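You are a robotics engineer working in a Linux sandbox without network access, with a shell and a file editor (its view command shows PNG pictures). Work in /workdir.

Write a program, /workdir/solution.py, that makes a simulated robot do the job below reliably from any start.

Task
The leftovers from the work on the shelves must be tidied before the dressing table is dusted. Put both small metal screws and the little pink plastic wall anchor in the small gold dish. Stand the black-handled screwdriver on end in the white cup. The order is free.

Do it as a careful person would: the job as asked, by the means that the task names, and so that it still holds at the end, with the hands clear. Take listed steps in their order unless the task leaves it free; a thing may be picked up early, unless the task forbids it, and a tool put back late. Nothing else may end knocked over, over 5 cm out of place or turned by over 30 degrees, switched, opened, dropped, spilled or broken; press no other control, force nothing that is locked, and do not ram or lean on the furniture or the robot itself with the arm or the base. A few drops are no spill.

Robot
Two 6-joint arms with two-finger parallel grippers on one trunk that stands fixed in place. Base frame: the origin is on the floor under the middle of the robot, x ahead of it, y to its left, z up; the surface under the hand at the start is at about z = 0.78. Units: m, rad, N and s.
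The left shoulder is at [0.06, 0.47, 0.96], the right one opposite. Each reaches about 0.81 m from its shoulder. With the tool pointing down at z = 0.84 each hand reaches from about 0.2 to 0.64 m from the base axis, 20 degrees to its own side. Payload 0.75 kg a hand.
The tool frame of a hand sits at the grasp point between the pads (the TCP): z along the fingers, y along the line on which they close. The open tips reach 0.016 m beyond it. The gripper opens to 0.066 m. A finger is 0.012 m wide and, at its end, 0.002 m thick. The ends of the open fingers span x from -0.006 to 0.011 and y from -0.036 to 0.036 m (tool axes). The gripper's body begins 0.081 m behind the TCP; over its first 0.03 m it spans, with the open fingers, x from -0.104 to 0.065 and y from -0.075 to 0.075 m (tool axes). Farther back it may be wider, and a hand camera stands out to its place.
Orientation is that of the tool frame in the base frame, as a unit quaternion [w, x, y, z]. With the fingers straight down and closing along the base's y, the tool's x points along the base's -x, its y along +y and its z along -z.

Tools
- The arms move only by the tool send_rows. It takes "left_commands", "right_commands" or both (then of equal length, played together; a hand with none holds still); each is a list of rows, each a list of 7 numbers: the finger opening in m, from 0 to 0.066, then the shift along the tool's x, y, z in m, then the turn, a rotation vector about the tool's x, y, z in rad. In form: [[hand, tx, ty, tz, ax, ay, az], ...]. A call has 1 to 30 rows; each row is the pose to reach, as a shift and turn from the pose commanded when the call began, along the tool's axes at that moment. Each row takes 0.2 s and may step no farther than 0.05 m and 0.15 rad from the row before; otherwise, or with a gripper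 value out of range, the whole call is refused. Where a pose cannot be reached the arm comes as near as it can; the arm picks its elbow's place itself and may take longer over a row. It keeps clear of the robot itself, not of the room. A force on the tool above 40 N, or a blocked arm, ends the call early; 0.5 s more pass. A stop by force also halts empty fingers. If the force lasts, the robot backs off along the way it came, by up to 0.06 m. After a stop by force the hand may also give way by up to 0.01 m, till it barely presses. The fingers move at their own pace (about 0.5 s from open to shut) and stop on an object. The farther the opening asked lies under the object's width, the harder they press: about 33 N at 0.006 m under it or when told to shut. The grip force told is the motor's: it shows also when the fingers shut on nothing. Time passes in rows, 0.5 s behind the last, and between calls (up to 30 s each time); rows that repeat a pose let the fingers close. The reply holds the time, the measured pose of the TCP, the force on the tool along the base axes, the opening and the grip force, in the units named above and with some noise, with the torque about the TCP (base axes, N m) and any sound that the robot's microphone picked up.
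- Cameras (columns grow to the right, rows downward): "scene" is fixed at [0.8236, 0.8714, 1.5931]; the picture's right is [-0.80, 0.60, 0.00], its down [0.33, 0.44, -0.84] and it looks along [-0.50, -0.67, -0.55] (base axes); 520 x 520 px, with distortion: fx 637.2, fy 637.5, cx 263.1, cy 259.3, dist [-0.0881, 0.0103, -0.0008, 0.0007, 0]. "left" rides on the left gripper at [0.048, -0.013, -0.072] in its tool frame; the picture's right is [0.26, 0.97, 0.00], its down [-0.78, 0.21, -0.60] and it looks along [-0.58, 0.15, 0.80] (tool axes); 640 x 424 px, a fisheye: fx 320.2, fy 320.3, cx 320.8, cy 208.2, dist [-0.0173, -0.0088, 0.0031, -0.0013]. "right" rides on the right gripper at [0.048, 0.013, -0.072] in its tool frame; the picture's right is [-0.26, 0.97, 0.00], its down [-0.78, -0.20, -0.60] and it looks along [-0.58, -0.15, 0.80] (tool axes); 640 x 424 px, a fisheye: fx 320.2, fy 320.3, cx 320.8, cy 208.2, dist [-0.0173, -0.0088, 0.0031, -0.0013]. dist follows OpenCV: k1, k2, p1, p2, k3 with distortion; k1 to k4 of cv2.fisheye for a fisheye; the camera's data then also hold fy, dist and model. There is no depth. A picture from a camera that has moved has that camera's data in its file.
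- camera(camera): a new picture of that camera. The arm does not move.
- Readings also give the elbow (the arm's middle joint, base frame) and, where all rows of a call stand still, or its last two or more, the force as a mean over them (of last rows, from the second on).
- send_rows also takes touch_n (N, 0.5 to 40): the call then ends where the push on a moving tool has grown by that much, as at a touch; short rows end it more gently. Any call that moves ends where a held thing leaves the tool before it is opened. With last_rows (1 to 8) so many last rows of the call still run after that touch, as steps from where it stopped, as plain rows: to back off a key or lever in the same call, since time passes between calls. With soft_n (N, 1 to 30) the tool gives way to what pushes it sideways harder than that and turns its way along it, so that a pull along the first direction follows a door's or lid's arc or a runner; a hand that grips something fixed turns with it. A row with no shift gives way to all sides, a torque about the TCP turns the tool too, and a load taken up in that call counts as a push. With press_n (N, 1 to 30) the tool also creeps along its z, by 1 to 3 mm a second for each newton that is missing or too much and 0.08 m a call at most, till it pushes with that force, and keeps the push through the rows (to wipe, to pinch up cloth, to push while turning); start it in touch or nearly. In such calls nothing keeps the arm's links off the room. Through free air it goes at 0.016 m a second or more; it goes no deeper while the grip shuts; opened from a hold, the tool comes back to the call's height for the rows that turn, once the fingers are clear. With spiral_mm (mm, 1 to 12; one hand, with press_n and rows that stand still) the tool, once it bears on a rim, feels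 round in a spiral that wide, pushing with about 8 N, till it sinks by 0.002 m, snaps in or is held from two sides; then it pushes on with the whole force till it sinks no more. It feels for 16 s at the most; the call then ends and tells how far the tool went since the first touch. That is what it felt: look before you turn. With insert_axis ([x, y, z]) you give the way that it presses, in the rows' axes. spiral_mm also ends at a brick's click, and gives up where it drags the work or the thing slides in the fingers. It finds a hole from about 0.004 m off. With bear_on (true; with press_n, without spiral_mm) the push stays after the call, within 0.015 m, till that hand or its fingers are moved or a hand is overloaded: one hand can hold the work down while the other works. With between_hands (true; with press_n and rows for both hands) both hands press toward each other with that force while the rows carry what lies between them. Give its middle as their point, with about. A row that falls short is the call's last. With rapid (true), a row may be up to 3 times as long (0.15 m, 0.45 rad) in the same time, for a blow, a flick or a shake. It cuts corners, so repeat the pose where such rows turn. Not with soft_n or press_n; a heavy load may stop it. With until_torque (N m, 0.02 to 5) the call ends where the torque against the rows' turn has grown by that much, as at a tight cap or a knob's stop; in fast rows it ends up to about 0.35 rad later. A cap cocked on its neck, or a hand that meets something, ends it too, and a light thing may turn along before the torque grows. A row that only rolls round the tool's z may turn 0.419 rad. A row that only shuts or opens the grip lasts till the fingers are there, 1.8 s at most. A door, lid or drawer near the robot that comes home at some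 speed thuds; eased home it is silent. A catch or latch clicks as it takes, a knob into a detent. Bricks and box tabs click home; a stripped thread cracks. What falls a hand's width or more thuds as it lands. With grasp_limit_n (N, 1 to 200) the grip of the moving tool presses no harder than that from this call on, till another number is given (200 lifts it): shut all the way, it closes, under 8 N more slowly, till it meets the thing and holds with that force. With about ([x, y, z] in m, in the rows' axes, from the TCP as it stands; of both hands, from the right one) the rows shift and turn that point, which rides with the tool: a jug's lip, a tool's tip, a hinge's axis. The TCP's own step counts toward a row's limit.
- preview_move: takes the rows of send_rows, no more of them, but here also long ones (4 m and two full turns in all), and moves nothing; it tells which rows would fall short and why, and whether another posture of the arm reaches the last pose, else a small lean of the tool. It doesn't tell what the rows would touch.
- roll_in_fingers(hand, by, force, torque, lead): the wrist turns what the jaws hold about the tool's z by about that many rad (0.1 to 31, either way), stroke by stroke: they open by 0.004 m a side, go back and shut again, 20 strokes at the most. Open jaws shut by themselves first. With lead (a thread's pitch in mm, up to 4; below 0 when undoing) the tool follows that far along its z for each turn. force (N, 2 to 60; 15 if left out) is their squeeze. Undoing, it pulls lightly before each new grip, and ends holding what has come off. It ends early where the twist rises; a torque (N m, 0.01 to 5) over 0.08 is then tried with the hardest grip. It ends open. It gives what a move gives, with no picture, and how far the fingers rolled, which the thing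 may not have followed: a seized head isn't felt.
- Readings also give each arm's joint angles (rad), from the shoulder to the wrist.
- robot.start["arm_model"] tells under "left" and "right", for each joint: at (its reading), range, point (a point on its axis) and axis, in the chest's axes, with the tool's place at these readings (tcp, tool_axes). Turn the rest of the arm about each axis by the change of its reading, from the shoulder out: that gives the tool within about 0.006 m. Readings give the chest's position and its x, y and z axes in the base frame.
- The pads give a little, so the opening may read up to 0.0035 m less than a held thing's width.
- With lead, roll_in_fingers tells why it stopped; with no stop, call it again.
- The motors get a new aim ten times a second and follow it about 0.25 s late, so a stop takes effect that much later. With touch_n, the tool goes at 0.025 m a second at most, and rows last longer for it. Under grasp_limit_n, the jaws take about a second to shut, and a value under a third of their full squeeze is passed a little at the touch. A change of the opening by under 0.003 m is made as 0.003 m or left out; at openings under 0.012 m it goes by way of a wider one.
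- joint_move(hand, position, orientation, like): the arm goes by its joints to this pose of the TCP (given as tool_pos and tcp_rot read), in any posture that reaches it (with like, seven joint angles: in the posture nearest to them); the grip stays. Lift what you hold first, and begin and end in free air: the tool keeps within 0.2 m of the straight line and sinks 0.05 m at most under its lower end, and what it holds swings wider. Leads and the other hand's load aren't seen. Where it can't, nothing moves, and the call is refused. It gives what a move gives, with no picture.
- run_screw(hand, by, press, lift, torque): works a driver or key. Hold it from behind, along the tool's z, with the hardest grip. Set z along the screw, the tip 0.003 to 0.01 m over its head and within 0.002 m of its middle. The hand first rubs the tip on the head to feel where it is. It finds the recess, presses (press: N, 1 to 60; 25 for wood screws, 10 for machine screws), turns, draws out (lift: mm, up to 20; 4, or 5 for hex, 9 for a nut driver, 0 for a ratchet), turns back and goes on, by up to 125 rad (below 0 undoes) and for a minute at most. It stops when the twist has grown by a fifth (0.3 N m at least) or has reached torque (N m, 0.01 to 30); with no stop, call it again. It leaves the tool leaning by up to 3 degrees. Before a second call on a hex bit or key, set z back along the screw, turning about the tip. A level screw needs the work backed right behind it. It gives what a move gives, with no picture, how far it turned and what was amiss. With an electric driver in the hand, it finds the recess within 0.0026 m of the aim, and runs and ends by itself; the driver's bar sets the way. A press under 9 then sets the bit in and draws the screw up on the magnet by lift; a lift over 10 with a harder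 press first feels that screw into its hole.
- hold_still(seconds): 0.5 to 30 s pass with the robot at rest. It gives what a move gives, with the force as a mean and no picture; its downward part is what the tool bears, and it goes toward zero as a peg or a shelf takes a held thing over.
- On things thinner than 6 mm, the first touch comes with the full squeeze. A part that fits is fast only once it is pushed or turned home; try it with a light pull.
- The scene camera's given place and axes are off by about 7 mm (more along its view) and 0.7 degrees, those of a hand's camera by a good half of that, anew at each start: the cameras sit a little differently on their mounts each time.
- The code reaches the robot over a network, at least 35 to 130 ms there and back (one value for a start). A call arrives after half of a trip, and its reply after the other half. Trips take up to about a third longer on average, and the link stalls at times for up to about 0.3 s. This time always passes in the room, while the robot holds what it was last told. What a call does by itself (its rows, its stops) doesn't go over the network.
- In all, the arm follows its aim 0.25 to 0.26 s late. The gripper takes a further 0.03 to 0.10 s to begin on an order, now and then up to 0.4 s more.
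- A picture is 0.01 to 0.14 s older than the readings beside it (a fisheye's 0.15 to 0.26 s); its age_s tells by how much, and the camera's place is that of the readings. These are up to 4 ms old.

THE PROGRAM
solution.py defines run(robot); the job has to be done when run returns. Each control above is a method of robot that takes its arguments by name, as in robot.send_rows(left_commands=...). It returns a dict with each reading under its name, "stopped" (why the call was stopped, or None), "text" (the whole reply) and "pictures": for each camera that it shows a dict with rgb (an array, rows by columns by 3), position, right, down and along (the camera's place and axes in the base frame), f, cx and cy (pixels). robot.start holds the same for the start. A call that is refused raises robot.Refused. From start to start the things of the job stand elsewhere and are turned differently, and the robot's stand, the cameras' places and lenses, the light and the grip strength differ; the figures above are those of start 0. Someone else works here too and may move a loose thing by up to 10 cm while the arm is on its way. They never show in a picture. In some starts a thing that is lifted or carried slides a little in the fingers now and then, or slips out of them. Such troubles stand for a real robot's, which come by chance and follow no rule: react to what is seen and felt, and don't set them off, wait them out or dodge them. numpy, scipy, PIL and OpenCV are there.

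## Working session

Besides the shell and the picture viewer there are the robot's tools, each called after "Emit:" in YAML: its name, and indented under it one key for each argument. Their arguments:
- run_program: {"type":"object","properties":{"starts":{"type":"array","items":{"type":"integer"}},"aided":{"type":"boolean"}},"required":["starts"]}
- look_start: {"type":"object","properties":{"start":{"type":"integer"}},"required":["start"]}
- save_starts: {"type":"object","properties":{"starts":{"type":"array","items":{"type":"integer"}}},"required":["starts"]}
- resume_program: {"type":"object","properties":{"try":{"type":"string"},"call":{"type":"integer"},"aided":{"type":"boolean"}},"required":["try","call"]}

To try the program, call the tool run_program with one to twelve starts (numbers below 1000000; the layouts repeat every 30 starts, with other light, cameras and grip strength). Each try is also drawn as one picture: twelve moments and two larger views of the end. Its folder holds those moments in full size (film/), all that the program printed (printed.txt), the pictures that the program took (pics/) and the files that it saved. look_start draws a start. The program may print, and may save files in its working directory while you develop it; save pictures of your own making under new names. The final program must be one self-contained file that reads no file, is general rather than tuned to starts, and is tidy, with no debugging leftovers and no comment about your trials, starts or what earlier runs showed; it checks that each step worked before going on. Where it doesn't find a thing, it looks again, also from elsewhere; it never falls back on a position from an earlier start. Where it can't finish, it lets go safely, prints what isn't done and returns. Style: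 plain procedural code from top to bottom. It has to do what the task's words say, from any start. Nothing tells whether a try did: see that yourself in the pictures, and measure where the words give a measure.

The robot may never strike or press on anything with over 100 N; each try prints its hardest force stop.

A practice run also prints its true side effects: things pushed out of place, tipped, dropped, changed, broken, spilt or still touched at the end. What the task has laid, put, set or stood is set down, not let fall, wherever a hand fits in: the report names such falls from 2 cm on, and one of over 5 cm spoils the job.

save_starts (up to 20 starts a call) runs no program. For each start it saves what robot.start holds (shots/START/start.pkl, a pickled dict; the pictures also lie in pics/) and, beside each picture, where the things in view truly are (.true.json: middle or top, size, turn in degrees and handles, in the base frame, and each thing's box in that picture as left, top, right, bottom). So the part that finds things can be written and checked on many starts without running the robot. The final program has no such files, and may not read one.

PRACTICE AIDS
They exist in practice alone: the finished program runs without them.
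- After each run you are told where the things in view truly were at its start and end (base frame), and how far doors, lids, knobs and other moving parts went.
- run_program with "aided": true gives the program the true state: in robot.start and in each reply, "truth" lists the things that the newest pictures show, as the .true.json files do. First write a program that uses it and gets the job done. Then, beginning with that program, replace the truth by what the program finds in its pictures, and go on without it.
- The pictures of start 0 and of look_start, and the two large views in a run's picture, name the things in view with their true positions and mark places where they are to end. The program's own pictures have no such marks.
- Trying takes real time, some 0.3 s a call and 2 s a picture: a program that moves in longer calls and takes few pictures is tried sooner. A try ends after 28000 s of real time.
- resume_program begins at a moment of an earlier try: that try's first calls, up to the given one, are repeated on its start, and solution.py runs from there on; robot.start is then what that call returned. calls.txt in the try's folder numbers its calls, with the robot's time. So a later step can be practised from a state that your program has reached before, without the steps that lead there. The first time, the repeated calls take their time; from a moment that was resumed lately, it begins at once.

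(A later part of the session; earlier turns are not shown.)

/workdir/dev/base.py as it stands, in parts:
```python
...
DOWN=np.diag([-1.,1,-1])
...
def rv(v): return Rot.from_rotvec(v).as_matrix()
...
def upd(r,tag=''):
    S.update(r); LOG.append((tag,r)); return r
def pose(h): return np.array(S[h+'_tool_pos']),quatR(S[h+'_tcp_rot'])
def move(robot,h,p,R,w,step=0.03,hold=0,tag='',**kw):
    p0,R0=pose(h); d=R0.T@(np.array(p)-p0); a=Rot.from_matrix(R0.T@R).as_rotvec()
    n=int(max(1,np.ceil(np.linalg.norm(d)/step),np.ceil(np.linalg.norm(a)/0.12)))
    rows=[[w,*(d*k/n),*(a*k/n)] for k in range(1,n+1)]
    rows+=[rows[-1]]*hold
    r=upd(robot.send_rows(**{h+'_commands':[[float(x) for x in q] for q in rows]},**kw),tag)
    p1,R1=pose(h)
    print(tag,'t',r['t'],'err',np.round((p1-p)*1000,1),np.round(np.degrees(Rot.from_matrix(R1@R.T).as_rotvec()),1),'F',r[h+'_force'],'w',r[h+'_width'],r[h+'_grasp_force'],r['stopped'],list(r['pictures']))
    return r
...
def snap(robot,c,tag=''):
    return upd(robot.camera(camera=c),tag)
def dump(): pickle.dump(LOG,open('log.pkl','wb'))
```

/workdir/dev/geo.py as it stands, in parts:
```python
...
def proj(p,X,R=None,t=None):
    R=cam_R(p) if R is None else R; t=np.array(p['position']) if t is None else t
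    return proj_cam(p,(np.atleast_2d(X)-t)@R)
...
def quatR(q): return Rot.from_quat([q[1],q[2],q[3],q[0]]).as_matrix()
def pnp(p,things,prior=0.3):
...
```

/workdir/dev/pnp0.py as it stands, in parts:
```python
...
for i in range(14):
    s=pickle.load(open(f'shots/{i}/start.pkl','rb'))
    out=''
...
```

View /workdir/view/m.png

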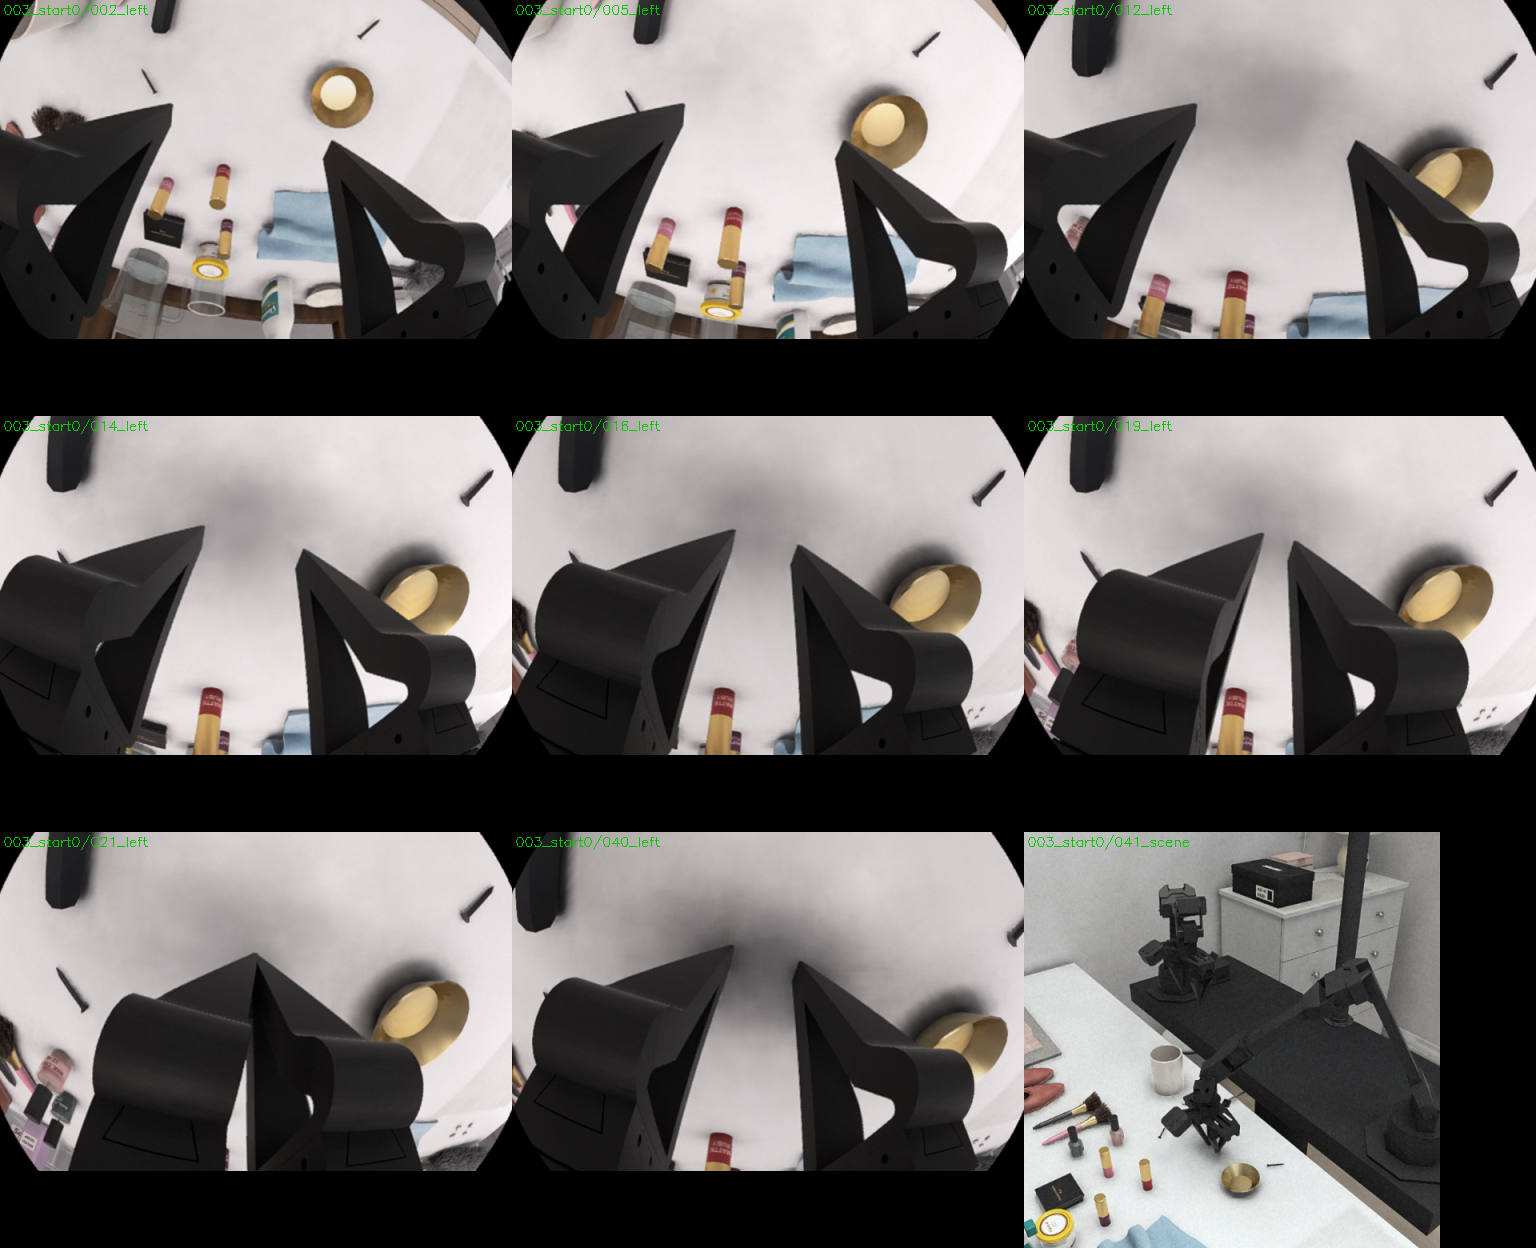

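```bash
cd /workdir; cat > dev/gripview.py <<'E'
import sys; sys.path.insert(0,'dev')
from geo import *
import cv2
rows=[]
for i in range(40):
    s=pickle.load(open(f'shots/{i}/start.pkl','rb'));p=s['pictures']['scene']
    for h in('left','right'):
        R=quatR(s[h+'_tcp_rot']);t=np.array(s[h+'_tool_pos']);d=R.T@(p['position']-t)
        uv=proj(p,t)[0]
        if 40<uv[0]<480 and 90<uv[1]<480: rows.append((i,h,np.linalg.norm(d),*(d/np.linalg.norm(d))))
side=sorted(rows,key=lambda r:-abs(r[4]))[:4]; front=sorted(rows,key=lambda r:-abs(r[3]))[:4]
ims=[]
for kind,L in(('side',side),('front',front)):
  for i,h,*_ in L:
    s=pickle.load(open(f'shots/{i}/start.pkl','rb'));p=s['pictures']['scene']
    R=quatR(s[h+'_tcp_rot']);t=np.array(s[h+'_tool_pos'])
    a,z=np.meshgrid(np.arange(-130,130,0.66)/1000,np.arange(-220,40,0.66)/1000)
    d=R.T@(p['position']-t)
    X=np.stack([a,0*a+np.sign(d[1])*0.036,z],-1) if kind=='side' else np.stack([0*a,a,z],-1)
    uv=proj(p,X.reshape(-1,3)@R.T+t).reshape(*a.shape,2).astype(np.float32)
    im=cv2.remap(p['rgb'][...,::-1],uv[...,0],uv[...,1],cv2.INTER_CUBIC)
    im=(255*(im/255.)**0.5).astype(np.uint8)
    for k in range(-120,130,20): cv2.line(im,(int((k+130)/0.66),385),(int((k+130)/0.66),394),(0,0,255))
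    for k in range(-220,40,20): cv2.line(im,(0,int((k+220)/0.66)),(8,int((k+220)/0.66)),(0,0,255))
    cv2.drawMarker(im,(int(130/.66),int(220/.66)),(0,255,0),0,10)
    cv2.putText(im,f'{i}{h} {np.round(d,2)}',(10,15),0,0.45,(0,0,255));ims.append(im)
cv2.imwrite('view/m.png',np.vstack([np.hstack(ims[:4]),np.hstack(ims[4:])]))
E
python3 dev/gripview.py
```

```text
(no output)
```

View /workdir/view/m.png

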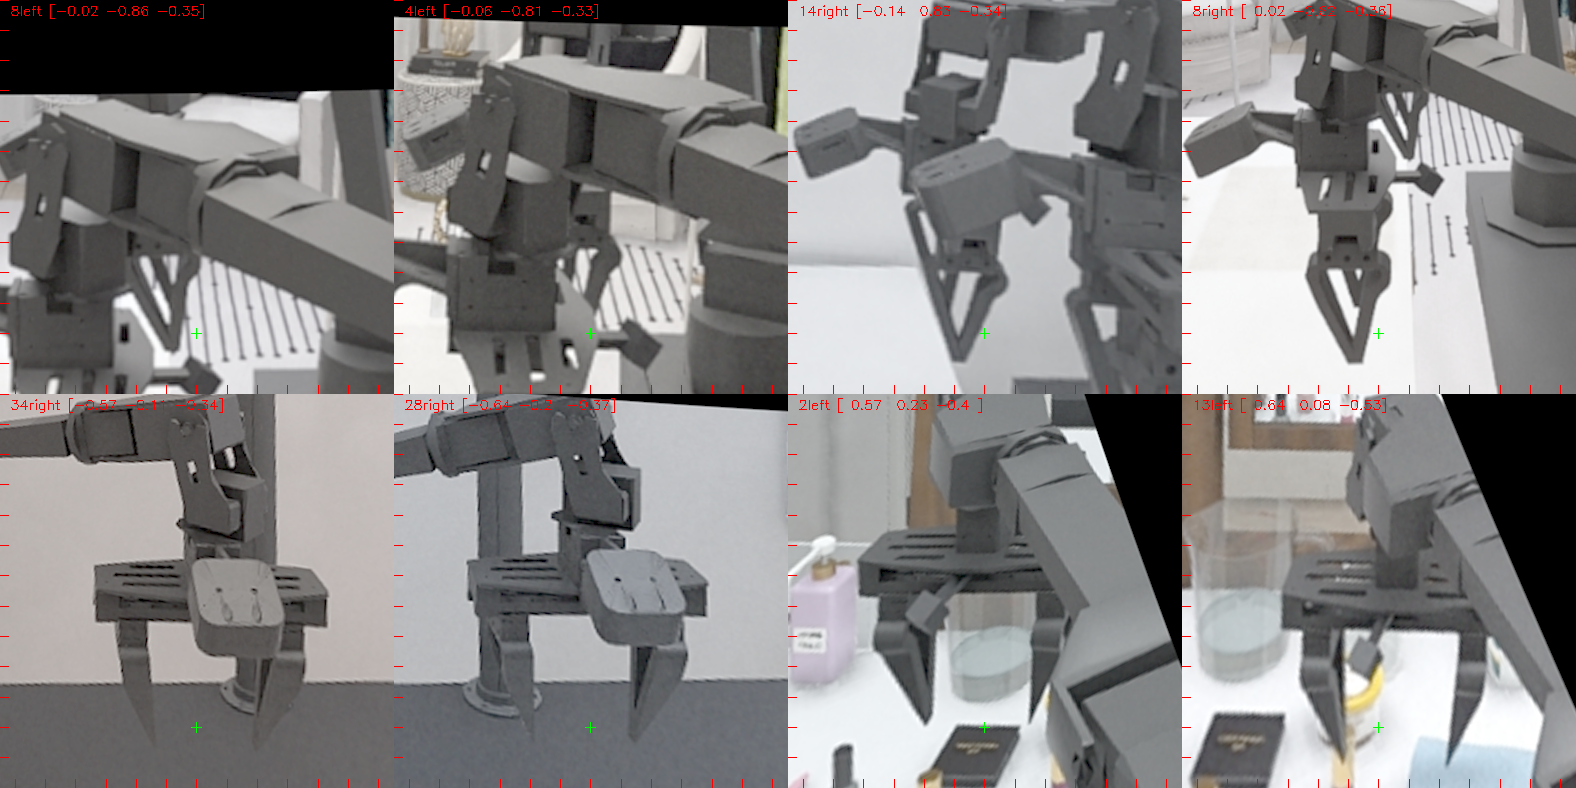

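```bash
cd /workdir; cat >> dev/base.py <<'E'
SH={'left':np.array([0.06,0.47,0.96]),'right':np.array([0.06,-0.47,0.96])}
def lean(h,p,yaw,out,side=0):
    d=np.array(p[:2])-SH[h][:2]; d=d/np.linalg.norm(d); u=np.array([d[0],d[1],0]); v=np.array([-d[1],d[0],0])
    return rv(-v*np.radians(out)+u*np.radians(side))@rv([0,0,np.radians(yaw)])@DOWN
def far(robot,h,p,R,w,tag=''):
    p0,R0=pose(h); a=Rot.from_matrix(R0.T@R).as_rotvec()
    if np.linalg.norm(a)>2.5: move(robot,h,(p0+p)/2,R0@rv(a/2),w,tag=tag)
    return move(robot,h,p,R,w,step=0.04,tag=tag)
E
cat > dev/e2.py <<'E'
def run(robot):
    upd(robot.start,'start')
    rng=np.random.default_rng(1)
    park={'left':[0.25,0.42,1.08],'right':[0.25,-0.42,1.08]}
    far(robot,'right',park['right'],lean('right',park['right'],30,0),0.066,'park')
    for h,sg in(('left',1),('right',-1)):
        L=[(0.36,0.25,1.02,0,0,0),(0.36,0.10,1.02,0,0,0),(0.46,0.10,1.02,0,15,0),(0.46,0.25,1.02,0,0,0),(0.42,0.2,0.96,-50,0,0),(0.42,0.05,0.98,-90,20,0),
           (0.50,0.15,1.0,-130,10,0),(0.40,0.15,1.0,-60,10,25),(0.40,0.15,1.0,-30,10,-25),(0.35,0.12,0.98,30,0,0),(0.40,0.05,0.96,60,25,0),(0.38,0.02,0.96,0,30,0),
           (0.36,0.25,1.02,0,0,0),(0.36,0.25,0.95,-40,-15,0),(0.36,0.20,1.0,-45,45,0),(0.36,0.25,1.02,0,0,0)]
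        for k,(x,y,z,yaw,o,sd) in enumerate(L):
            p=np.array([x,y*sg,z]);R=lean(h,p,yaw*sg,o,sd*sg)
            far(robot,h,p,R,0.066,f'{h}{k}')
            robot.hold_still(seconds=0.5)
            snap(robot,h,f'{h}{k}')
        far(robot,h,park[h],lean(h,park[h],-30*sg,0),0.066,'park')
    dump()
E
cat dev/base.py dev/e2.py > solution.py
```

```text
(no output)
```

Emit:
run_program:
  starts: [4,5,8]
  aided: true

```text
start 4: the program ran to its end; ended at 104 s after 99 calls; force stops 0; side effects: none; picture: runs/004_start4/film.png
truly, at the start (base frame, m): wood screw middle [0.292, 0.061, 0.784], turned 76.0 degrees; gilt dish middle [0.433, 0.255, 0.792], turned -7.0 degrees; wood screw middle [0.426, -0.024, 0.784], turned -121.0 degrees; wall anchor middle [0.359, 0.007, 0.783], turned 44.0 degrees; screwdriver middle [0.413, -0.152, 0.79], turned -80.0 degrees; brush cup middle [0.314, -0.243, 0.833], turned 154.0 degrees; polish cap middle [0.53, -0.03, 0.821], turned 90.0 degrees; lipstick cap middle [0.54, 0.13, 0.83], turned 90.0 degrees; makeup brush middle [0.59, -0.18, 0.796], turned 176.0 degrees; makeup brush middle [0.59, -0.12, 0.796], turned -180.0 degrees; nail polish middle [0.53, -0.03, 0.805], turned 90.0 degrees; lipstick middle [0.54, 0.13, 0.814], turned 90.0 degrees; lipstick cap middle [0.59, 0.05, 0.83], turned 90.0 degrees; polish cap middle [0.62, -0.05, 0.821], turned 110.0 degrees; lipstick middle [0.59, 0.05, 0.814], turned 90.0 degrees; nail polish middle [0.62, -0.05, 0.805], turned 110.0 degrees
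truly, at the end (base frame, m): wood screw middle [0.292, 0.061, 0.784], turned 76.0 degrees; gilt dish middle [0.433, 0.255, 0.792], turned -7.0 degrees; wood screw middle [0.426, -0.024, 0.784], turned -121.0 degrees; wall anchor middle [0.359, 0.007, 0.783], turned 44.0 degrees; screwdriver middle [0.413, -0.152, 0.79], turned -80.0 degrees; brush cup middle [0.314, -0.243, 0.833], turned 154.0 degrees; bead bracelet middle [0.283, 0.803, 0.99], turned 90.0 degrees; bead bracelet middle [0.283, 0.817, 0.99], turned 90.0 degrees
truly, parts that move: glass cleaner trigger turns from 0 (shut) to 20 (open) degrees: -0 at the start, -0 to -0 on the way, -0 at the end; soap pump slides from 0 (shut) to 13 (open) mm: -0 at the start, -0 to -0 on the way, -0 at the end
 0.1 None []
left7 t 23.8 err [  5.8  -1.3 -12.7] [ 1.1  0.5 -0.5] F [11.4, -15.1, 0.5] w 0.066 0.1 None []
left8 t 27.5 err [-1.1  1.1  0.8] [ 0.2  0.5 -0.1] F [14.3, -8.5, -0.2] w 0.066 0.0 None []
left9 t 31.1 err [-1.8  2.8 11.5] [-1.3 -1.4 -0.1] F [-11.3, 15.5, -5.6] w 0.066 0.1 None []
left10 t 34.0 err [ 1.1 -1.1  4. ] [0.2 0.1 0.1] F [2.6, -1.2, 6.5] w 0.066 0.0 None []
left11 t 37.4 err [ 0.9  0.4 -5.4] [0.2 0.2 0.3] F [4.5, -4.5, 4.6] w 0.066 0.0 None []
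left12 t 40.2 err [-0.9 -5.3 -7.2] [0.2 0.7 0. ] F [11.2, -8.8, 0.2] w 0.066 0.0 None []
left13 t 43.3 err [0.4 5.  8. ] [-0.9 -1.   0.2] F [-12.2, 10.1, -3.9] w 0.066 0.0 None []
left14 t 46.7 err [ 2.  -0.4 -8.4] [ 1.6  1.  -0.2] F [12.8, -8.9, 0.5] w 0.066 0.1 None []
left15 t 50.1 err [-3.1  0.9  6.7] [-1.3 -1.3 -0.8] F [-12.8, 8.6, -7.3] w 0.066 0.1 None []
park t 53.0 err [ 1.8 -6.1 -1.4] [-0.1  0.4  0.5] F [10.1, -3.9, 6.0] w 0.066 0.0 None []
right0 t 54.7 err [-4.  -4.3  0. ] [-0.3  0.   0.7] F [-8.4, -7.8, -4.4] w 0.066 0.1 None []
right1 t 57.2 err [ 5.5  3.  -1.4] [-0.3 -0.2 -0.1] F [-12.9, -16.9, -7.3] w 0.066 0.1 None []
right2 t 59.5 err [-4.4  1.4 -0.1] [-0.4  0.7 -0.1] F [-15.4, -12.6, -5.8] w 0.066 0.0 None []
right3 t 61.9 err [  7.2   5.4 -13.8] [0.3 0.6 0.1] F [17.3, 10.8, 2.7] w 0.066 0.0 None []
right4 t 65.2 err [-1.1 -5.5  1.3] [-0.5  0.2 -0.7] F [16.5, 11.8, 2.6] w 0.066 0.0 None []
right5 t 68.2 err [-5.8 -4.2 12.8] [ 0.4 -1.1 -0. ] F [-10.6, -13.4, -3.0] w 0.066 0.1 None []
right6 t 71.2 err [0.8 5.6 0.4] [0.6 0.1 0.3] F [-16.6, -11.4, -5.5] w 0.066 0.0 None []
right7 t 75.1 err [  4.    0.5 -12.3] [-1.2  0.5  0.5] F [9.9, 11.4, 0.3] w 0.066 0.1 None []
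right8 t 78.5 err [-1.4 -0.1 -0.3] [-0.4  0.1 -0.1] F [15.2, 10.2, 1.7] w 0.066 0.0 None []
right9 t 82.1 err [-1.1 -2.9 11.3] [ 1.5 -1.  -0. ] F [-10.7, -13.9, -4.8] w 0.066 0.0 None []
right10 t 85.0 err [1.6 0.4 5.2] [-0.1  0.   0.1] F [2.0, 1.6, 6.1] w 0.066 0.0 None []
right11 t 88.4 err [ 0.6  0.5 -3.7] [-0.1  0.  -0.6] F [3.5, 2.4, 4.9] w 0.066 0.0 None []
right12 t 91.4 err [  2.2   5.8 -10.9] [-0.1  0.8  0.3] F [9.7, 8.1, 0.3] w 0.066 0.1 None []
right13 t 94.5 err [-1.5 -6.3  9.1] [ 0.5 -0.7 -0.5] F [-10.9, -9.8, -3.7] w 0.066 0.1 None []
right14 t 97.9 err [ 1.2  2.  -6.5] [-1.1  1.2  0.5] F [10.2, 8.0, 1.5] w 0.066 0.0 None []
right15 t 101.5 err [-3.4 -1.5  5.7] [ 1.  -1.7  0.8] F [-9.9, -7.5, -6.1] w 0.066 0.1 None []
park t 104.4 err [ 2.7  5.4 -0.8] [ 0.2  0.5 -0.8] F [8.6, 3.6, 5.3] w 0.066 0.0 None []

start 5: the program ran to its end; ended at 108 s after 99 calls; force stops 0; side effects: none; picture: runs/004_start5/film.png
truly, at the start (base frame, m): wood screw middle [0.452, 0.101, 0.784], turned -143.0 degrees; gilt dish middle [0.428, 0.227, 0.792], turned -41.0 degrees; wood screw middle [0.526, 0.165, 0.784], turned 169.0 degrees; wall anchor middle [0.328, -0.096, 0.783], turned -111.0 degrees; screwdriver middle [0.269, 0.087, 0.79], turned 116.0 degrees; brush cup middle [0.422, -0.268, 0.833], turned 83.0 degrees; lipstick cap middle [0.54, 0.13, 0.83], turned 90.0 degrees; lipstick middle [0.54, 0.13, 0.814], turned 90.0 degrees; polish cap middle [0.53, -0.03, 0.821], turned 90.0 degrees; lipstick cap middle [0.59, 0.05, 0.83], turned 90.0 degrees; nail polish middle [0.53, -0.03, 0.805], turned 90.0 degrees; lipstick middle [0.59, 0.05, 0.814], turned 90.0 degrees; makeup brush middle [0.59, -0.12, 0.796], turned -180.0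 degrees; lipstick cap middle [0.65, 0.16, 0.83], turned 90.0 degrees; makeup brush middle [0.59, -0.18, 0.796], turned 176.0 degrees; lipstick middle [0.65, 0.16, 0.814], turned 90.0 degrees
truly, at the end (base frame, m): wood screw middle [0.452, 0.101, 0.784], turned -143.0 degrees; gilt dish middle [0.428, 0.227, 0.792], turned -41.0 degrees; wood screw middle [0.526, 0.165, 0.784], turned 169.0 degrees; wall anchor middle [0.328, -0.096, 0.783], turned -111.0 degrees; screwdriver middle [0.269, 0.087, 0.79], turned 116.0 degrees; brush cup middle [0.422, -0.268, 0.833], turned 83.0 degrees
truly, parts that move: glass cleaner trigger turns from 0 (shut) to 20 (open) degrees: -0 at the start, -0 to -0 on the way, -0 at the end; middle table drawer slides from 0 (shut) to 330 (open) mm: 0 at the start, 0 to 0 on the way, 0 at the end; soap pump slides from 0 (shut) to 13 (open) mm: -0 at the start, -0 to -0 on the way, -0 at the end
 t 24.2 err [  4.9   0.8 -12.2] [ 1.2  0.7 -0.4] F [12.9, -14.9, 0.0] w 0.066 0.1 None []
left8 t 27.8 err [-1.9  0.1  0.7] [-0.1  0.1 -0.1] F [16.6, -11.2, 3.1] w 0.066 0.0 None []
left9 t 31.5 err [-0.9  2.7 10.4] [-1.1 -1.4 -0.2] F [-10.7, 14.1, -5.5] w 0.066 0.1 None []
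left10 t 34.7 err [1.4 1.2 3.8] [0.1 0.2 0.3] F [1.8, 0.2, 5.6] w 0.066 0.1 None []
left11 t 38.2 err [ 0.7 -1.1 -1.4] [ 0.1 -0.2  0.3] F [2.7, -3.0, 5.6] w 0.066 0.1 None []
left12 t 41.4 err [  1.1  -2.7 -10.2] [0.  0.9 0. ] F [11.6, -9.1, 1.4] w 0.066 0.1 None []
left13 t 44.5 err [-3.   3.8  7.9] [-0.3 -1.1  0.3] F [-12.1, 9.5, -4.0] w 0.066 0.1 None []
left14 t 48.2 err [ 3.2 -2.4 -6.6] [ 1.   1.1 -0.4] F [12.3, -7.7, 0.2] w 0.066 0.0 None []
left15 t 52.0 err [-4.4  1.   4.7] [-0.8 -1.  -0.8] F [-11.4, 7.0, -5.7] w 0.066 0.1 None []
park t 54.9 err [ 4.3 -5.8 -0.5] [-0.2  0.3  0.5] F [9.6, -3.9, 6.2] w 0.066 0.0 None []
right0 t 56.6 err [-1.5 -5.1  0.9] [-0.5  0.1  0.5] F [-10.2, -8.6, -4.3] w 0.066 0.1 None []
right1 t 59.2 err [4.3 2.1 0.6] [-0.3 -0.1 -0.1] F [-12.8, -16.5, -7.9] w 0.066 0.0 None []
right2 t 61.5 err [-4.   0.1 -0.3] [-0.2  0.2 -0.3] F [-16.4, -15.0, -6.7] w 0.066 0.1 None []
right3 t 64.0 err [  6.4   6.7 -15.1] [ 0.2  0.7 -0.1] F [20.0, 10.4, 2.4] w 0.066 0.1 None []
right4 t 67.3 err [-0.6 -4.5 -0.8] [-0.8  0.5 -0.5] F [17.0, 12.3, 2.9] w 0.066 0.0 None []
right5 t 70.5 err [-5.5 -6.9 13.6] [ 0.4 -1.2  0.6] F [-11.5, -14.9, -2.3] w 0.066 0.0 None []
right6 t 73.4 err [-1.7  7.4 -0.1] [ 0.8 -0.2 -0.1] F [-19.3, -14.5, -7.0] w 0.066 0.0 None []
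right7 t 77.3 err [  4.9   0.4 -12.3] [-1.   1.   0.7] F [13.2, 15.2, 0.3] w 0.066 0.0 None []
right8 t 80.9 err [-0.9 -0.4  0. ] [-0.4 -0.1 -0.3] F [16.2, 10.9, 3.2] w 0.066 0.0 None []
right9 t 84.6 err [-1.5 -3.1 12.7] [ 1.5 -1.2  0.1] F [-11.8, -14.6, -5.4] w 0.066 0.0 None []
right10 t 87.7 err [ 0.4 -0.1  3.9] [-0.   0.1  0.1] F [1.6, 1.0, 6.2] w 0.066 0.1 None []
right11 t 91.2 err [2.  0.4 0.1] [ 0.1 -0.3 -0.6] F [2.1, 2.3, 6.8] w 0.066 0.1 None []
right12 t 94.2 err [  4.3   6.6 -11.1] [-0.5  1.3  0.6] F [14.9, 9.7, 1.8] w 0.066 0.1 None []
right13 t 97.3 err [-3.9 -5.7 10.7] [ 0.6 -1.  -0.6] F [-13.0, -9.8, -5.2] w 0.066 0.1 None []
right14 t 100.8 err [  1.6   1.1 -10.7] [-1.4  1.2  0.4] F [10.7, 8.8, 0.9] w 0.066 0.1 None []
right15 t 104.6 err [-3.5 -0.3  6.7] [ 1.3 -1.6  0.8] F [-10.9, -7.7, -7.4] w 0.066 0.0 None []
park t 107.5 err [ 3.   3.8 -1.1] [ 0.1  0.6 -0.7] F [10.9, 3.6, 5.9] w 0.066 0.0 None []

start 8: the program ran to its end; ended at 110 s after 99 calls; force stops 0; side effects: none; picture: runs/004_start8/film.png
truly, at the start (base frame, m): wood screw middle [0.401, 0.005, 0.784], turned 81.0 degrees; gilt dish middle [0.476, 0.098, 0.792], turned -12.0 degrees; wood screw middle [0.443, -0.007, 0.784], turned 68.0 degrees; wall anchor middle [0.34, -0.027, 0.783], turned -35.0 degrees; screwdriver middle [0.38, -0.083, 0.79], turned -168.0 degrees; brush cup middle [0.476, -0.324, 0.833], turned -4.0 degrees; polish cap middle [0.58, -0.03, 0.821], turned 90.0 degrees; nail polish middle [0.58, -0.03, 0.805], turned 90.0 degrees; makeup brush middle [0.64, -0.18, 0.796], turned 176.0 degrees; makeup brush middle [0.64, -0.12, 0.796], turned -180.0 degrees; lipstick cap middle [0.59, 0.13, 0.83], turned 90.0 degrees; lipstick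 middle [0.59, 0.13, 0.814], turned 90.0 degrees; polish cap middle [0.67, -0.05, 0.821], turned 110.0 degrees; middle table drawer middle [0.469, -0.051, 0.671], slid to 0.0 (shut 0.0, open 0.33); lipstick cap middle [0.64, 0.05, 0.83], turned 90.0 degrees
truly, at the end (base frame, m): wood screw middle [0.401, 0.005, 0.784], turned 81.0 degrees; gilt dish middle [0.476, 0.098, 0.792], turned -12.0 degrees; wood screw middle [0.443, -0.007, 0.784], turned 68.0 degrees; wall anchor middle [0.34, -0.027, 0.783], turned -35.0 degrees; screwdriver middle [0.38, -0.083, 0.79], turned -168.0 degrees; brush cup middle [0.476, -0.324, 0.833], turned -4.0 degrees; bead bracelet middle [0.333, 0.803, 0.99], turned 90.0 degrees; bead bracelet middle [0.333, 0.817, 0.99], turned 90.0 degrees
truly, parts that move: middle table drawer slides from 0 (shut) to 330 (open) mm: 0 at the start, 0 to 0 on the way, 0 at the end
eft7 t 25.1 err [  5.4  -1.4 -11.7] [ 0.9  0.6 -0.5] F [12.7, -16.1, 1.0] w 0.066 0.1 None []
left8 t 28.7 err [-2.   1.1  0.1] [0.2 0.2 0.1] F [18.0, -10.0, 4.3] w 0.066 0.1 None []
left9 t 32.5 err [-1.3  1.9 10.8] [-1.2 -0.9  0.1] F [-13.1, 15.7, -5.8] w 0.066 0.1 None []
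left10 t 35.5 err [ 1.3 -1.5  6.7] [-0.  -0.5 -0. ] F [3.7, -3.1, 6.7] w 0.066 0.0 None []
left11 t 39.1 err [ 0.9  0.9 -3.5] [0.1 0.1 0.7] F [1.7, -1.7, 5.4] w 0.066 0.0 None []
left12 t 42.2 err [  3.2  -6.  -10.1] [ 0.   0.8 -0.5] F [12.5, -9.4, 2.2] w 0.066 0.0 None []
left13 t 45.5 err [-3.5  7.   7.3] [-0.2 -0.7  0.6] F [-13.4, 10.3, -4.9] w 0.066 0.0 None []
left14 t 49.1 err [ 0.9 -1.9 -5.6] [ 1.2  0.9 -0.5] F [11.8, -8.8, 1.5] w 0.066 0.1 None []
left15 t 52.9 err [-3.1  1.   3.7] [-1.  -1.1 -0.7] F [-12.8, 8.3, -7.9] w 0.066 0.1 None []
park t 55.9 err [ 4.4 -5.1  0.9] [-0.4  0.3  0.5] F [9.2, -3.5, 5.7] w 0.066 0.1 None []
right0 t 57.7 err [-1.  -3.1 -0.1] [-0.3  0.5  0.2] F [-9.0, -8.0, -4.2] w 0.066 0.0 None []
right1 t 60.3 err [3.  0.9 2.1] [-0.2 -0.5  0.2] F [-11.7, -15.1, -6.9] w 0.066 0.0 None []
right2 t 62.7 err [-2.4 -1.3 -2.3] [-0.5  0.5 -0.2] F [-14.7, -12.9, -5.4] w 0.066 0.0 None []
right3 t 65.3 err [  4.8   9.  -13.1] [0.5 0.6 0.1] F [17.5, 10.2, 1.8] w 0.066 0.0 None []
right4 t 68.7 err [ 0.7 -5.8 -0.6] [-0.2  0.3 -0.6] F [15.8, 10.3, 1.7] w 0.066 0.0 None []
right5 t 72.0 err [-4.1 -3.  10.9] [ 0.  -1.3  0.2] F [-10.8, -13.5, -2.7] w 0.066 0.0 None []
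right6 t 75.2 err [-0.4  4.3  0.9] [ 0.8  0.1 -0.1] F [-17.5, -13.6, -6.5] w 0.066 0.0 None []
right7 t 79.4 err [  4.6   0.2 -12.3] [-1.5  0.7  0.4] F [11.9, 13.3, -0.1] w 0.066 0.1 None []
right8 t 83.0 err [-1.  -0.7  0.2] [-0.2  0.2  0.2] F [15.6, 10.5, 1.6] w 0.066 0.1 None []
right9 t 86.9 err [-0.2 -1.9 11.7] [ 1.7 -0.9 -0.3] F [-10.1, -12.3, -4.8] w 0.066 0.0 None []
right10 t 89.9 err [-0.4 -0.9  3. ] [-0.3 -0.   0. ] F [-1.3, -1.5, 4.5] w 0.066 0.0 None []
right11 t 93.5 err [1.9 1.2 0.5] [ 0.3 -0.3 -0.4] F [1.9, 1.5, 5.0] w 0.066 0.1 None []
right12 t 96.5 err [  0.    4.8 -10.4] [-0.2  0.8  0.3] F [11.6, 9.6, 1.6] w 0.066 0.1 None []
right13 t 99.7 err [-0.5 -4.9  7.8] [ 0.5 -0.7 -0.5] F [-11.8, -8.5, -3.5] w 0.066 0.0 None []
right14 t 103.3 err [ 1.3  0.9 -6.5] [-1.3  1.3  0.3] F [9.2, 8.8, -0.2] w 0.066 0.0 None []
right15 t 106.9 err [-3.9 -0.6  5.4] [ 0.9 -1.7  0.7] F [-9.9, -6.2, -6.0] w 0.066 0.1 None []
park t 109.9 err [3.  3.7 0.3] [ 0.2  0.9 -0.6] F [7.8, 2.8, 4.7] w 0.066 0.0 None []
```

```bash
cd /workdir; cat > dev/fit1.py <<'E'
import sys; sys.path.insert(0,'dev')
from geo import *
np.set_printoptions(precision=1,suppress=True,linewidth=170)
def rv(v): return Rot.from_rotvec(v).as_matrix()
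IDX=[0,1,3,4,5,6]
def fk(m,q):
    R=np.eye(3);t=np.zeros(3);ax=[];pt=[]
    for k,j in enumerate(IDX):
        a=np.array(m['axis'][j]);a/=np.linalg.norm(a);p=np.array(m['point'][j])
        ax.append(R@a);pt.append(R@p+t+[0,0,0.96])
        Q=rv(a*(q[k]-m['at'][j]));t=R@(p-Q@p)+t;R=R@Q
    return R@m['tcp']+t+[0,0,0.96],R@np.array(m['tool_axes']).T,np.array(ax),np.array(pt)
if __name__=='__main__':
  for run in sys.argv[1:]:
    L=pickle.load(open(f'runs/{run}/log.pkl','rb'));am=L[0][1]['arm_model']
    for h in('left','right'):
        print(run,h)
        for tag,r in L:
            if h in r['pictures'] and tag!='start':
                p=r['pictures'][h]
                rr=r if h+'_tool_pos' in r else last
                x,e,n=pnp(p,r['truth'],0.1)
                q=np.array(rr[h+'_joint angles'])[IDX];t,R,_,_=fk(am[h],q)
                Rm=quatR(rr[h+'_tcp_rot']);rel=np.array(p['position'])-rr[h+'_tool_pos']
                print(tag,'q',np.degrees(q).round(),'fk',(t-rr[h+'_tool_pos'])*1000,'rot',np.degrees(x[:3]),'tool',np.degrees(Rm.T@x[:3]),'tcp',1000*(x[3:]+rel-rv(x[:3])@rel),f'{e:.1f}',n,Rm.T@rel*1000)
            if h+'_tool_pos' in r: last=r
E
python3 dev/fit1.py 004_start4; python3 -c "
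import pickle
L=pickle.load(open('runs/004_start4/log.pkl','rb'))
print(L[3][1].keys(), L[3][1]['truth'][0])"
```

```text
004_start4 left
left0 q [36.  4. 94.  0. 83. 36.] fk [-0.1 -0.  -0.1] rot [0. 0. 0.] tool [0. 0. 0.] tcp [0. 0. 0.] 0.0 0 [ 46.6 -11.8 -72.7]
left1 q [51. 22. 65. -0. 92. 51.] fk [ 0.4 -0.  -0.1] rot [0. 0. 0.] tool [0. 0. 0.] tcp [0. 0. 0.] 0.0 0 [ 46.6 -14.6 -73.4]
left2 q [43. 28. 58. -0. 79. 43.] fk [-0.   0.6 -0.4] rot [0. 0. 0.] tool [0. 0. 0.] tcp [0. 0. 0.] 0.0 0 [ 45.8 -13.6 -72.6]
left3 q [29. 21. 71.  1. 88. 29.] fk [-0.1  0.6  0. ] rot [0. 0. 0.] tool [0. 0. 0.] tcp [0. 0. 0.] 0.0 0 [ 48.  -11.6 -73.3]
left4 q [ 37.  19.  83.  -0.  78. -13.] fk [-0.3 -0.7  0.2] rot [0. 0. 0.] tool [0. 0. 0.] tcp [0. 0. 0.] 0.0 0 [ 47.4 -12.1 -73.3]
left5 q [ 50.  24.  72.  -1.  64. -40.] fk [-0.4 -0.1 -1.1] rot [0. 0. 0.] tool [0. 0. 0.] tcp [0. 0. 0.] 0.0 0 [ 46.9 -10.7 -73. ]
left6 q [ 36.  32.  55.   1.  82. -94.] fk [-0.4 -0.2  0.2] rot [0. 0. 0.] tool [0. 0. 0.] tcp [0. 0. 0.] 0.0 0 [ 49.1 -11.4 -72.9]
left7 q [ 54.  19.  82. -28.  76.  -1.] fk [0.  0.1 0.5] rot [0. 0. 0.] tool [0. 0. 0.] tcp [0. 0. 0.] 0.0 0 [ 48.  -12.5 -72.8]
left8 q [32. 17. 82. 27. 77. -3.] fk [ 0.1 -0.1 -0.1] rot [0. 0. 0.] tool [0. 0. 0.] tcp [0. 0. 0.] 0.0 0 [ 47.2 -12.2 -73.3]
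left9 q [50. 17. 80. -0. 81. 80.] fk [0.2 0.1 0.2] rot [0. 0. 0.] tool [0. 0. 0.] tcp [0. 0. 0.] 0.0 0 [ 47.2 -14.7 -73. ]
left10 q [ 51.  22.  82.  -0.  52. 111.] fk [0.3 0.2 0.3] rot [0. 0. 0.] tool [0. 0. 0.] tcp [0. 0. 0.] 0.0 0 [ 47.9 -13.5 -71.7]
left11 q [54. 22. 85. -0. 43. 55.] fk [ 0.1  0.3 -0.4] rot [0. 0. 0.] tool [0. 0. 0.] tcp [0. 0. 0.] 0.0 0 [ 47.2 -13.  -72.4]
left12 q [37.  4. 94.  0. 83. 37.] fk [-0.4 -0.2 -0.1] rot [0. 0. 0.] tool [0. 0. 0.] tcp [0. 0. 0.] 0.0 0 [ 47.3 -11.8 -73.3]
left13 q [36. 14. 93.  0. 87. -4.] fk [ 0.3 -0.2  0.4] rot [0. 0. 0.] tool [0. 0. 0.] tcp [0. 0. 0.] 0.0 0 [ 47.1 -12.1 -73.7]
left14 q [ 42. -12. 127.   0.  21.  -4.] fk [-0.2  0.  -0.1] rot [0. 0. 0.] tool [0. 0. 0.] tcp [0. 0. 0.] 0.0 0 [ 47.4 -11.9 -72.1]
left15 q [36.  1. 95.  0. 82. 35.] fk [-0.1  0.2  0.1] rot [0. 0. 0.] tool [0. 0. 0.] tcp [0. 0. 0.] 0.0 0 [ 46.6 -13.2 -73.8]
004_start4 right
right0 q [36.  2. 95. -0. 83. 36.] fk [ 0.4  0.  -0.1] rot [0. 0. 0.] tool [0. 0. 0.] tcp [0. 0. 0.] 0.0 0 [ 47.6  15.2 -71.3]
right1 q [51. 25. 62. -0. 93. 51.] fk [0.1 0.2 0.5] rot [0. 0. 0.] tool [0. 0. 0.] tcp [0. 0. 0.] 0.0 0 [ 48.6  13.8 -73. ]
right2 q [43. 28. 59.  0. 79. 43.] fk [-0.3 -0.2  0.4] rot [0. 0. 0.] tool [0. 0. 0.] tcp [0. 0. 0.] 0.0 0 [ 48.2  13.1 -71.6]
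right3 q [29. 22. 70.  1. 89. 28.] fk [ 0.  -0.2 -0. ] rot [0. 0. 0.] tool [0. 0. 0.] tcp [0. 0. 0.] 0.0 0 [ 49.3  12.1 -72.3]
right4 q [ 36.  19.  83.  -0.  78. -13.] fk [ 0.  -0.1 -0.2] rot [0. 0. 0.] tool [0. 0. 0.] tcp [0. 0. 0.] 0.0 0 [ 48.7  13.6 -71.7]
right5 q [ 50.  24.  72.  -1.  63. -40.] fk [ 0.5  0.1 -0.3] rot [0. 0. 0.] tool [0. 0. 0.] tcp [0. 0. 0.] 0.0 0 [ 46.8  12.5 -71.6]
right6 q [ 36.  33.  54.   1.  83. -94.] fk [-0.1 -0.3 -0.1] rot [0. 0. 0.] tool [0. 0. 0.] tcp [0. 0. 0.] 0.0 0 [ 48.4  12.6 -72.1]
right7 q [ 54.  19.  83. -28.  76.  -1.] fk [0.1 0.1 0.4] rot [0. 0. 0.] tool [0. 0. 0.] tcp [0. 0. 0.] 0.0 0 [ 48.7  13.8 -72.6]
right8 q [32. 17. 83. 27. 77. -3.] fk [ 0.  -0.1  0.1] rot [0. 0. 0.] tool [0. 0. 0.] tcp [0. 0. 0.] 0.0 0 [ 48.5  12.9 -72.8]
right9 q [50. 18. 79.  0. 81. 80.] fk [0.5 0.  0.4] rot [0. 0. 0.] tool [0. 0. 0.] tcp [0. 0. 0.] 0.0 0 [ 48.9  12.9 -72.1]
right10 q [ 51.  22.  82.   0.  51. 111.] fk [0.  0.1 0.3] rot [0. 0. 0.] tool [0. 0. 0.] tcp [0. 0. 0.] 0.0 0 [ 48.7  11.9 -70.6]
right11 q [55. 22. 85. -1. 43. 56.] fk [ 0.1  0.1 -0.1] rot [0. 0. 0.] tool [0. 0. 0.] tcp [0. 0. 0.] 0.0 0 [ 49.1  13.  -72.2]
right12 q [36.  5. 94.  0. 82. 36.] fk [ 0.7 -0.1  0.2] rot [0. 0. 0.] tool [0. 0. 0.] tcp [0. 0. 0.] 0.0 0 [ 48.3  11.3 -72.1]
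right13 q [36. 14. 93. -0. 88. -4.] fk [ 0.2 -0.4  0.2] rot [0. 0. 0.] tool [0. 0. 0.] tcp [0. 0. 0.] 0.0 0 [ 48.2  13.  -72.3]
right14 q [ 42. -12. 127.   1.  22.  -4.] fk [0.3 0.1 0.5] rot [0. 0. 0.] tool [0. 0. 0.] tcp [0. 0. 0.] 0.0 0 [ 49.1  13.9 -72. ]
right15 q [36.  1. 96. -0. 82. 36.] fk [-0.2  0.  -0.1] rot [0. 0. 0.] tool [0. 0. 0.] tcp [0. 0. 0.] 0.0 0 [ 48.4  13.  -72.6]
dict_keys(['stopped', 'text', 'taken', 'truth', 'pictures']) {'name': 'wood screw', 'centre': [0.292, 0.061, 0.784], 'size': [0.038, 0.008, 0.009], 'yaw': 76.0, 'tilt': 9, 'foot_top_z': [0.778, 0.789]}
```

```bash
cd /workdir; cat > dev/rect.py <<'E'
import sys; sys.path.insert(0,'dev')
from geo import *
import cv2
def rect(p,x0=0.18,x1=0.72,y0=-0.40,y1=0.44,res=0.001,z=0.783,R=None,t=None):
    X,Y=np.meshgrid(np.arange(x1,x0,-res),np.arange(y1,y0,-res),indexing='ij')
    P=np.stack([X,Y,0*X+z],-1).reshape(-1,3)
    uv=proj(p,P,R,t).reshape(*X.shape,2).astype(np.float32)
    return cv2.remap(p['rgb'],uv[...,0],uv[...,1],cv2.INTER_CUBIC)
if __name__=='__main__':
    L=pickle.load(open(f'runs/{sys.argv[1]}/log.pkl','rb'));ims=[]
    for tag,r in L:
        if tag in sys.argv[2:] and r['pictures']:
            im=rect(list(r['pictures'].values())[0])[...,::-1].copy()
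            for t in r['truth']:
                cv2.drawMarker(im,(int((0.44-t['centre'][1])*1000),int((0.72-t['centre'][0])*1000)),(0,200,0),0,6)
            cv2.putText(im,tag,(5,20),0,0.6,(0,0,255));ims.append(im)
    cv2.imwrite('view/m.png',np.vstack([np.hstack(ims[k:k+2]) for k in range(0,len(ims),2)]))
E
python3 dev/rect.py 004_start5 left0 left2 left5 left10 right2 right7
```

```text
(no output)
```

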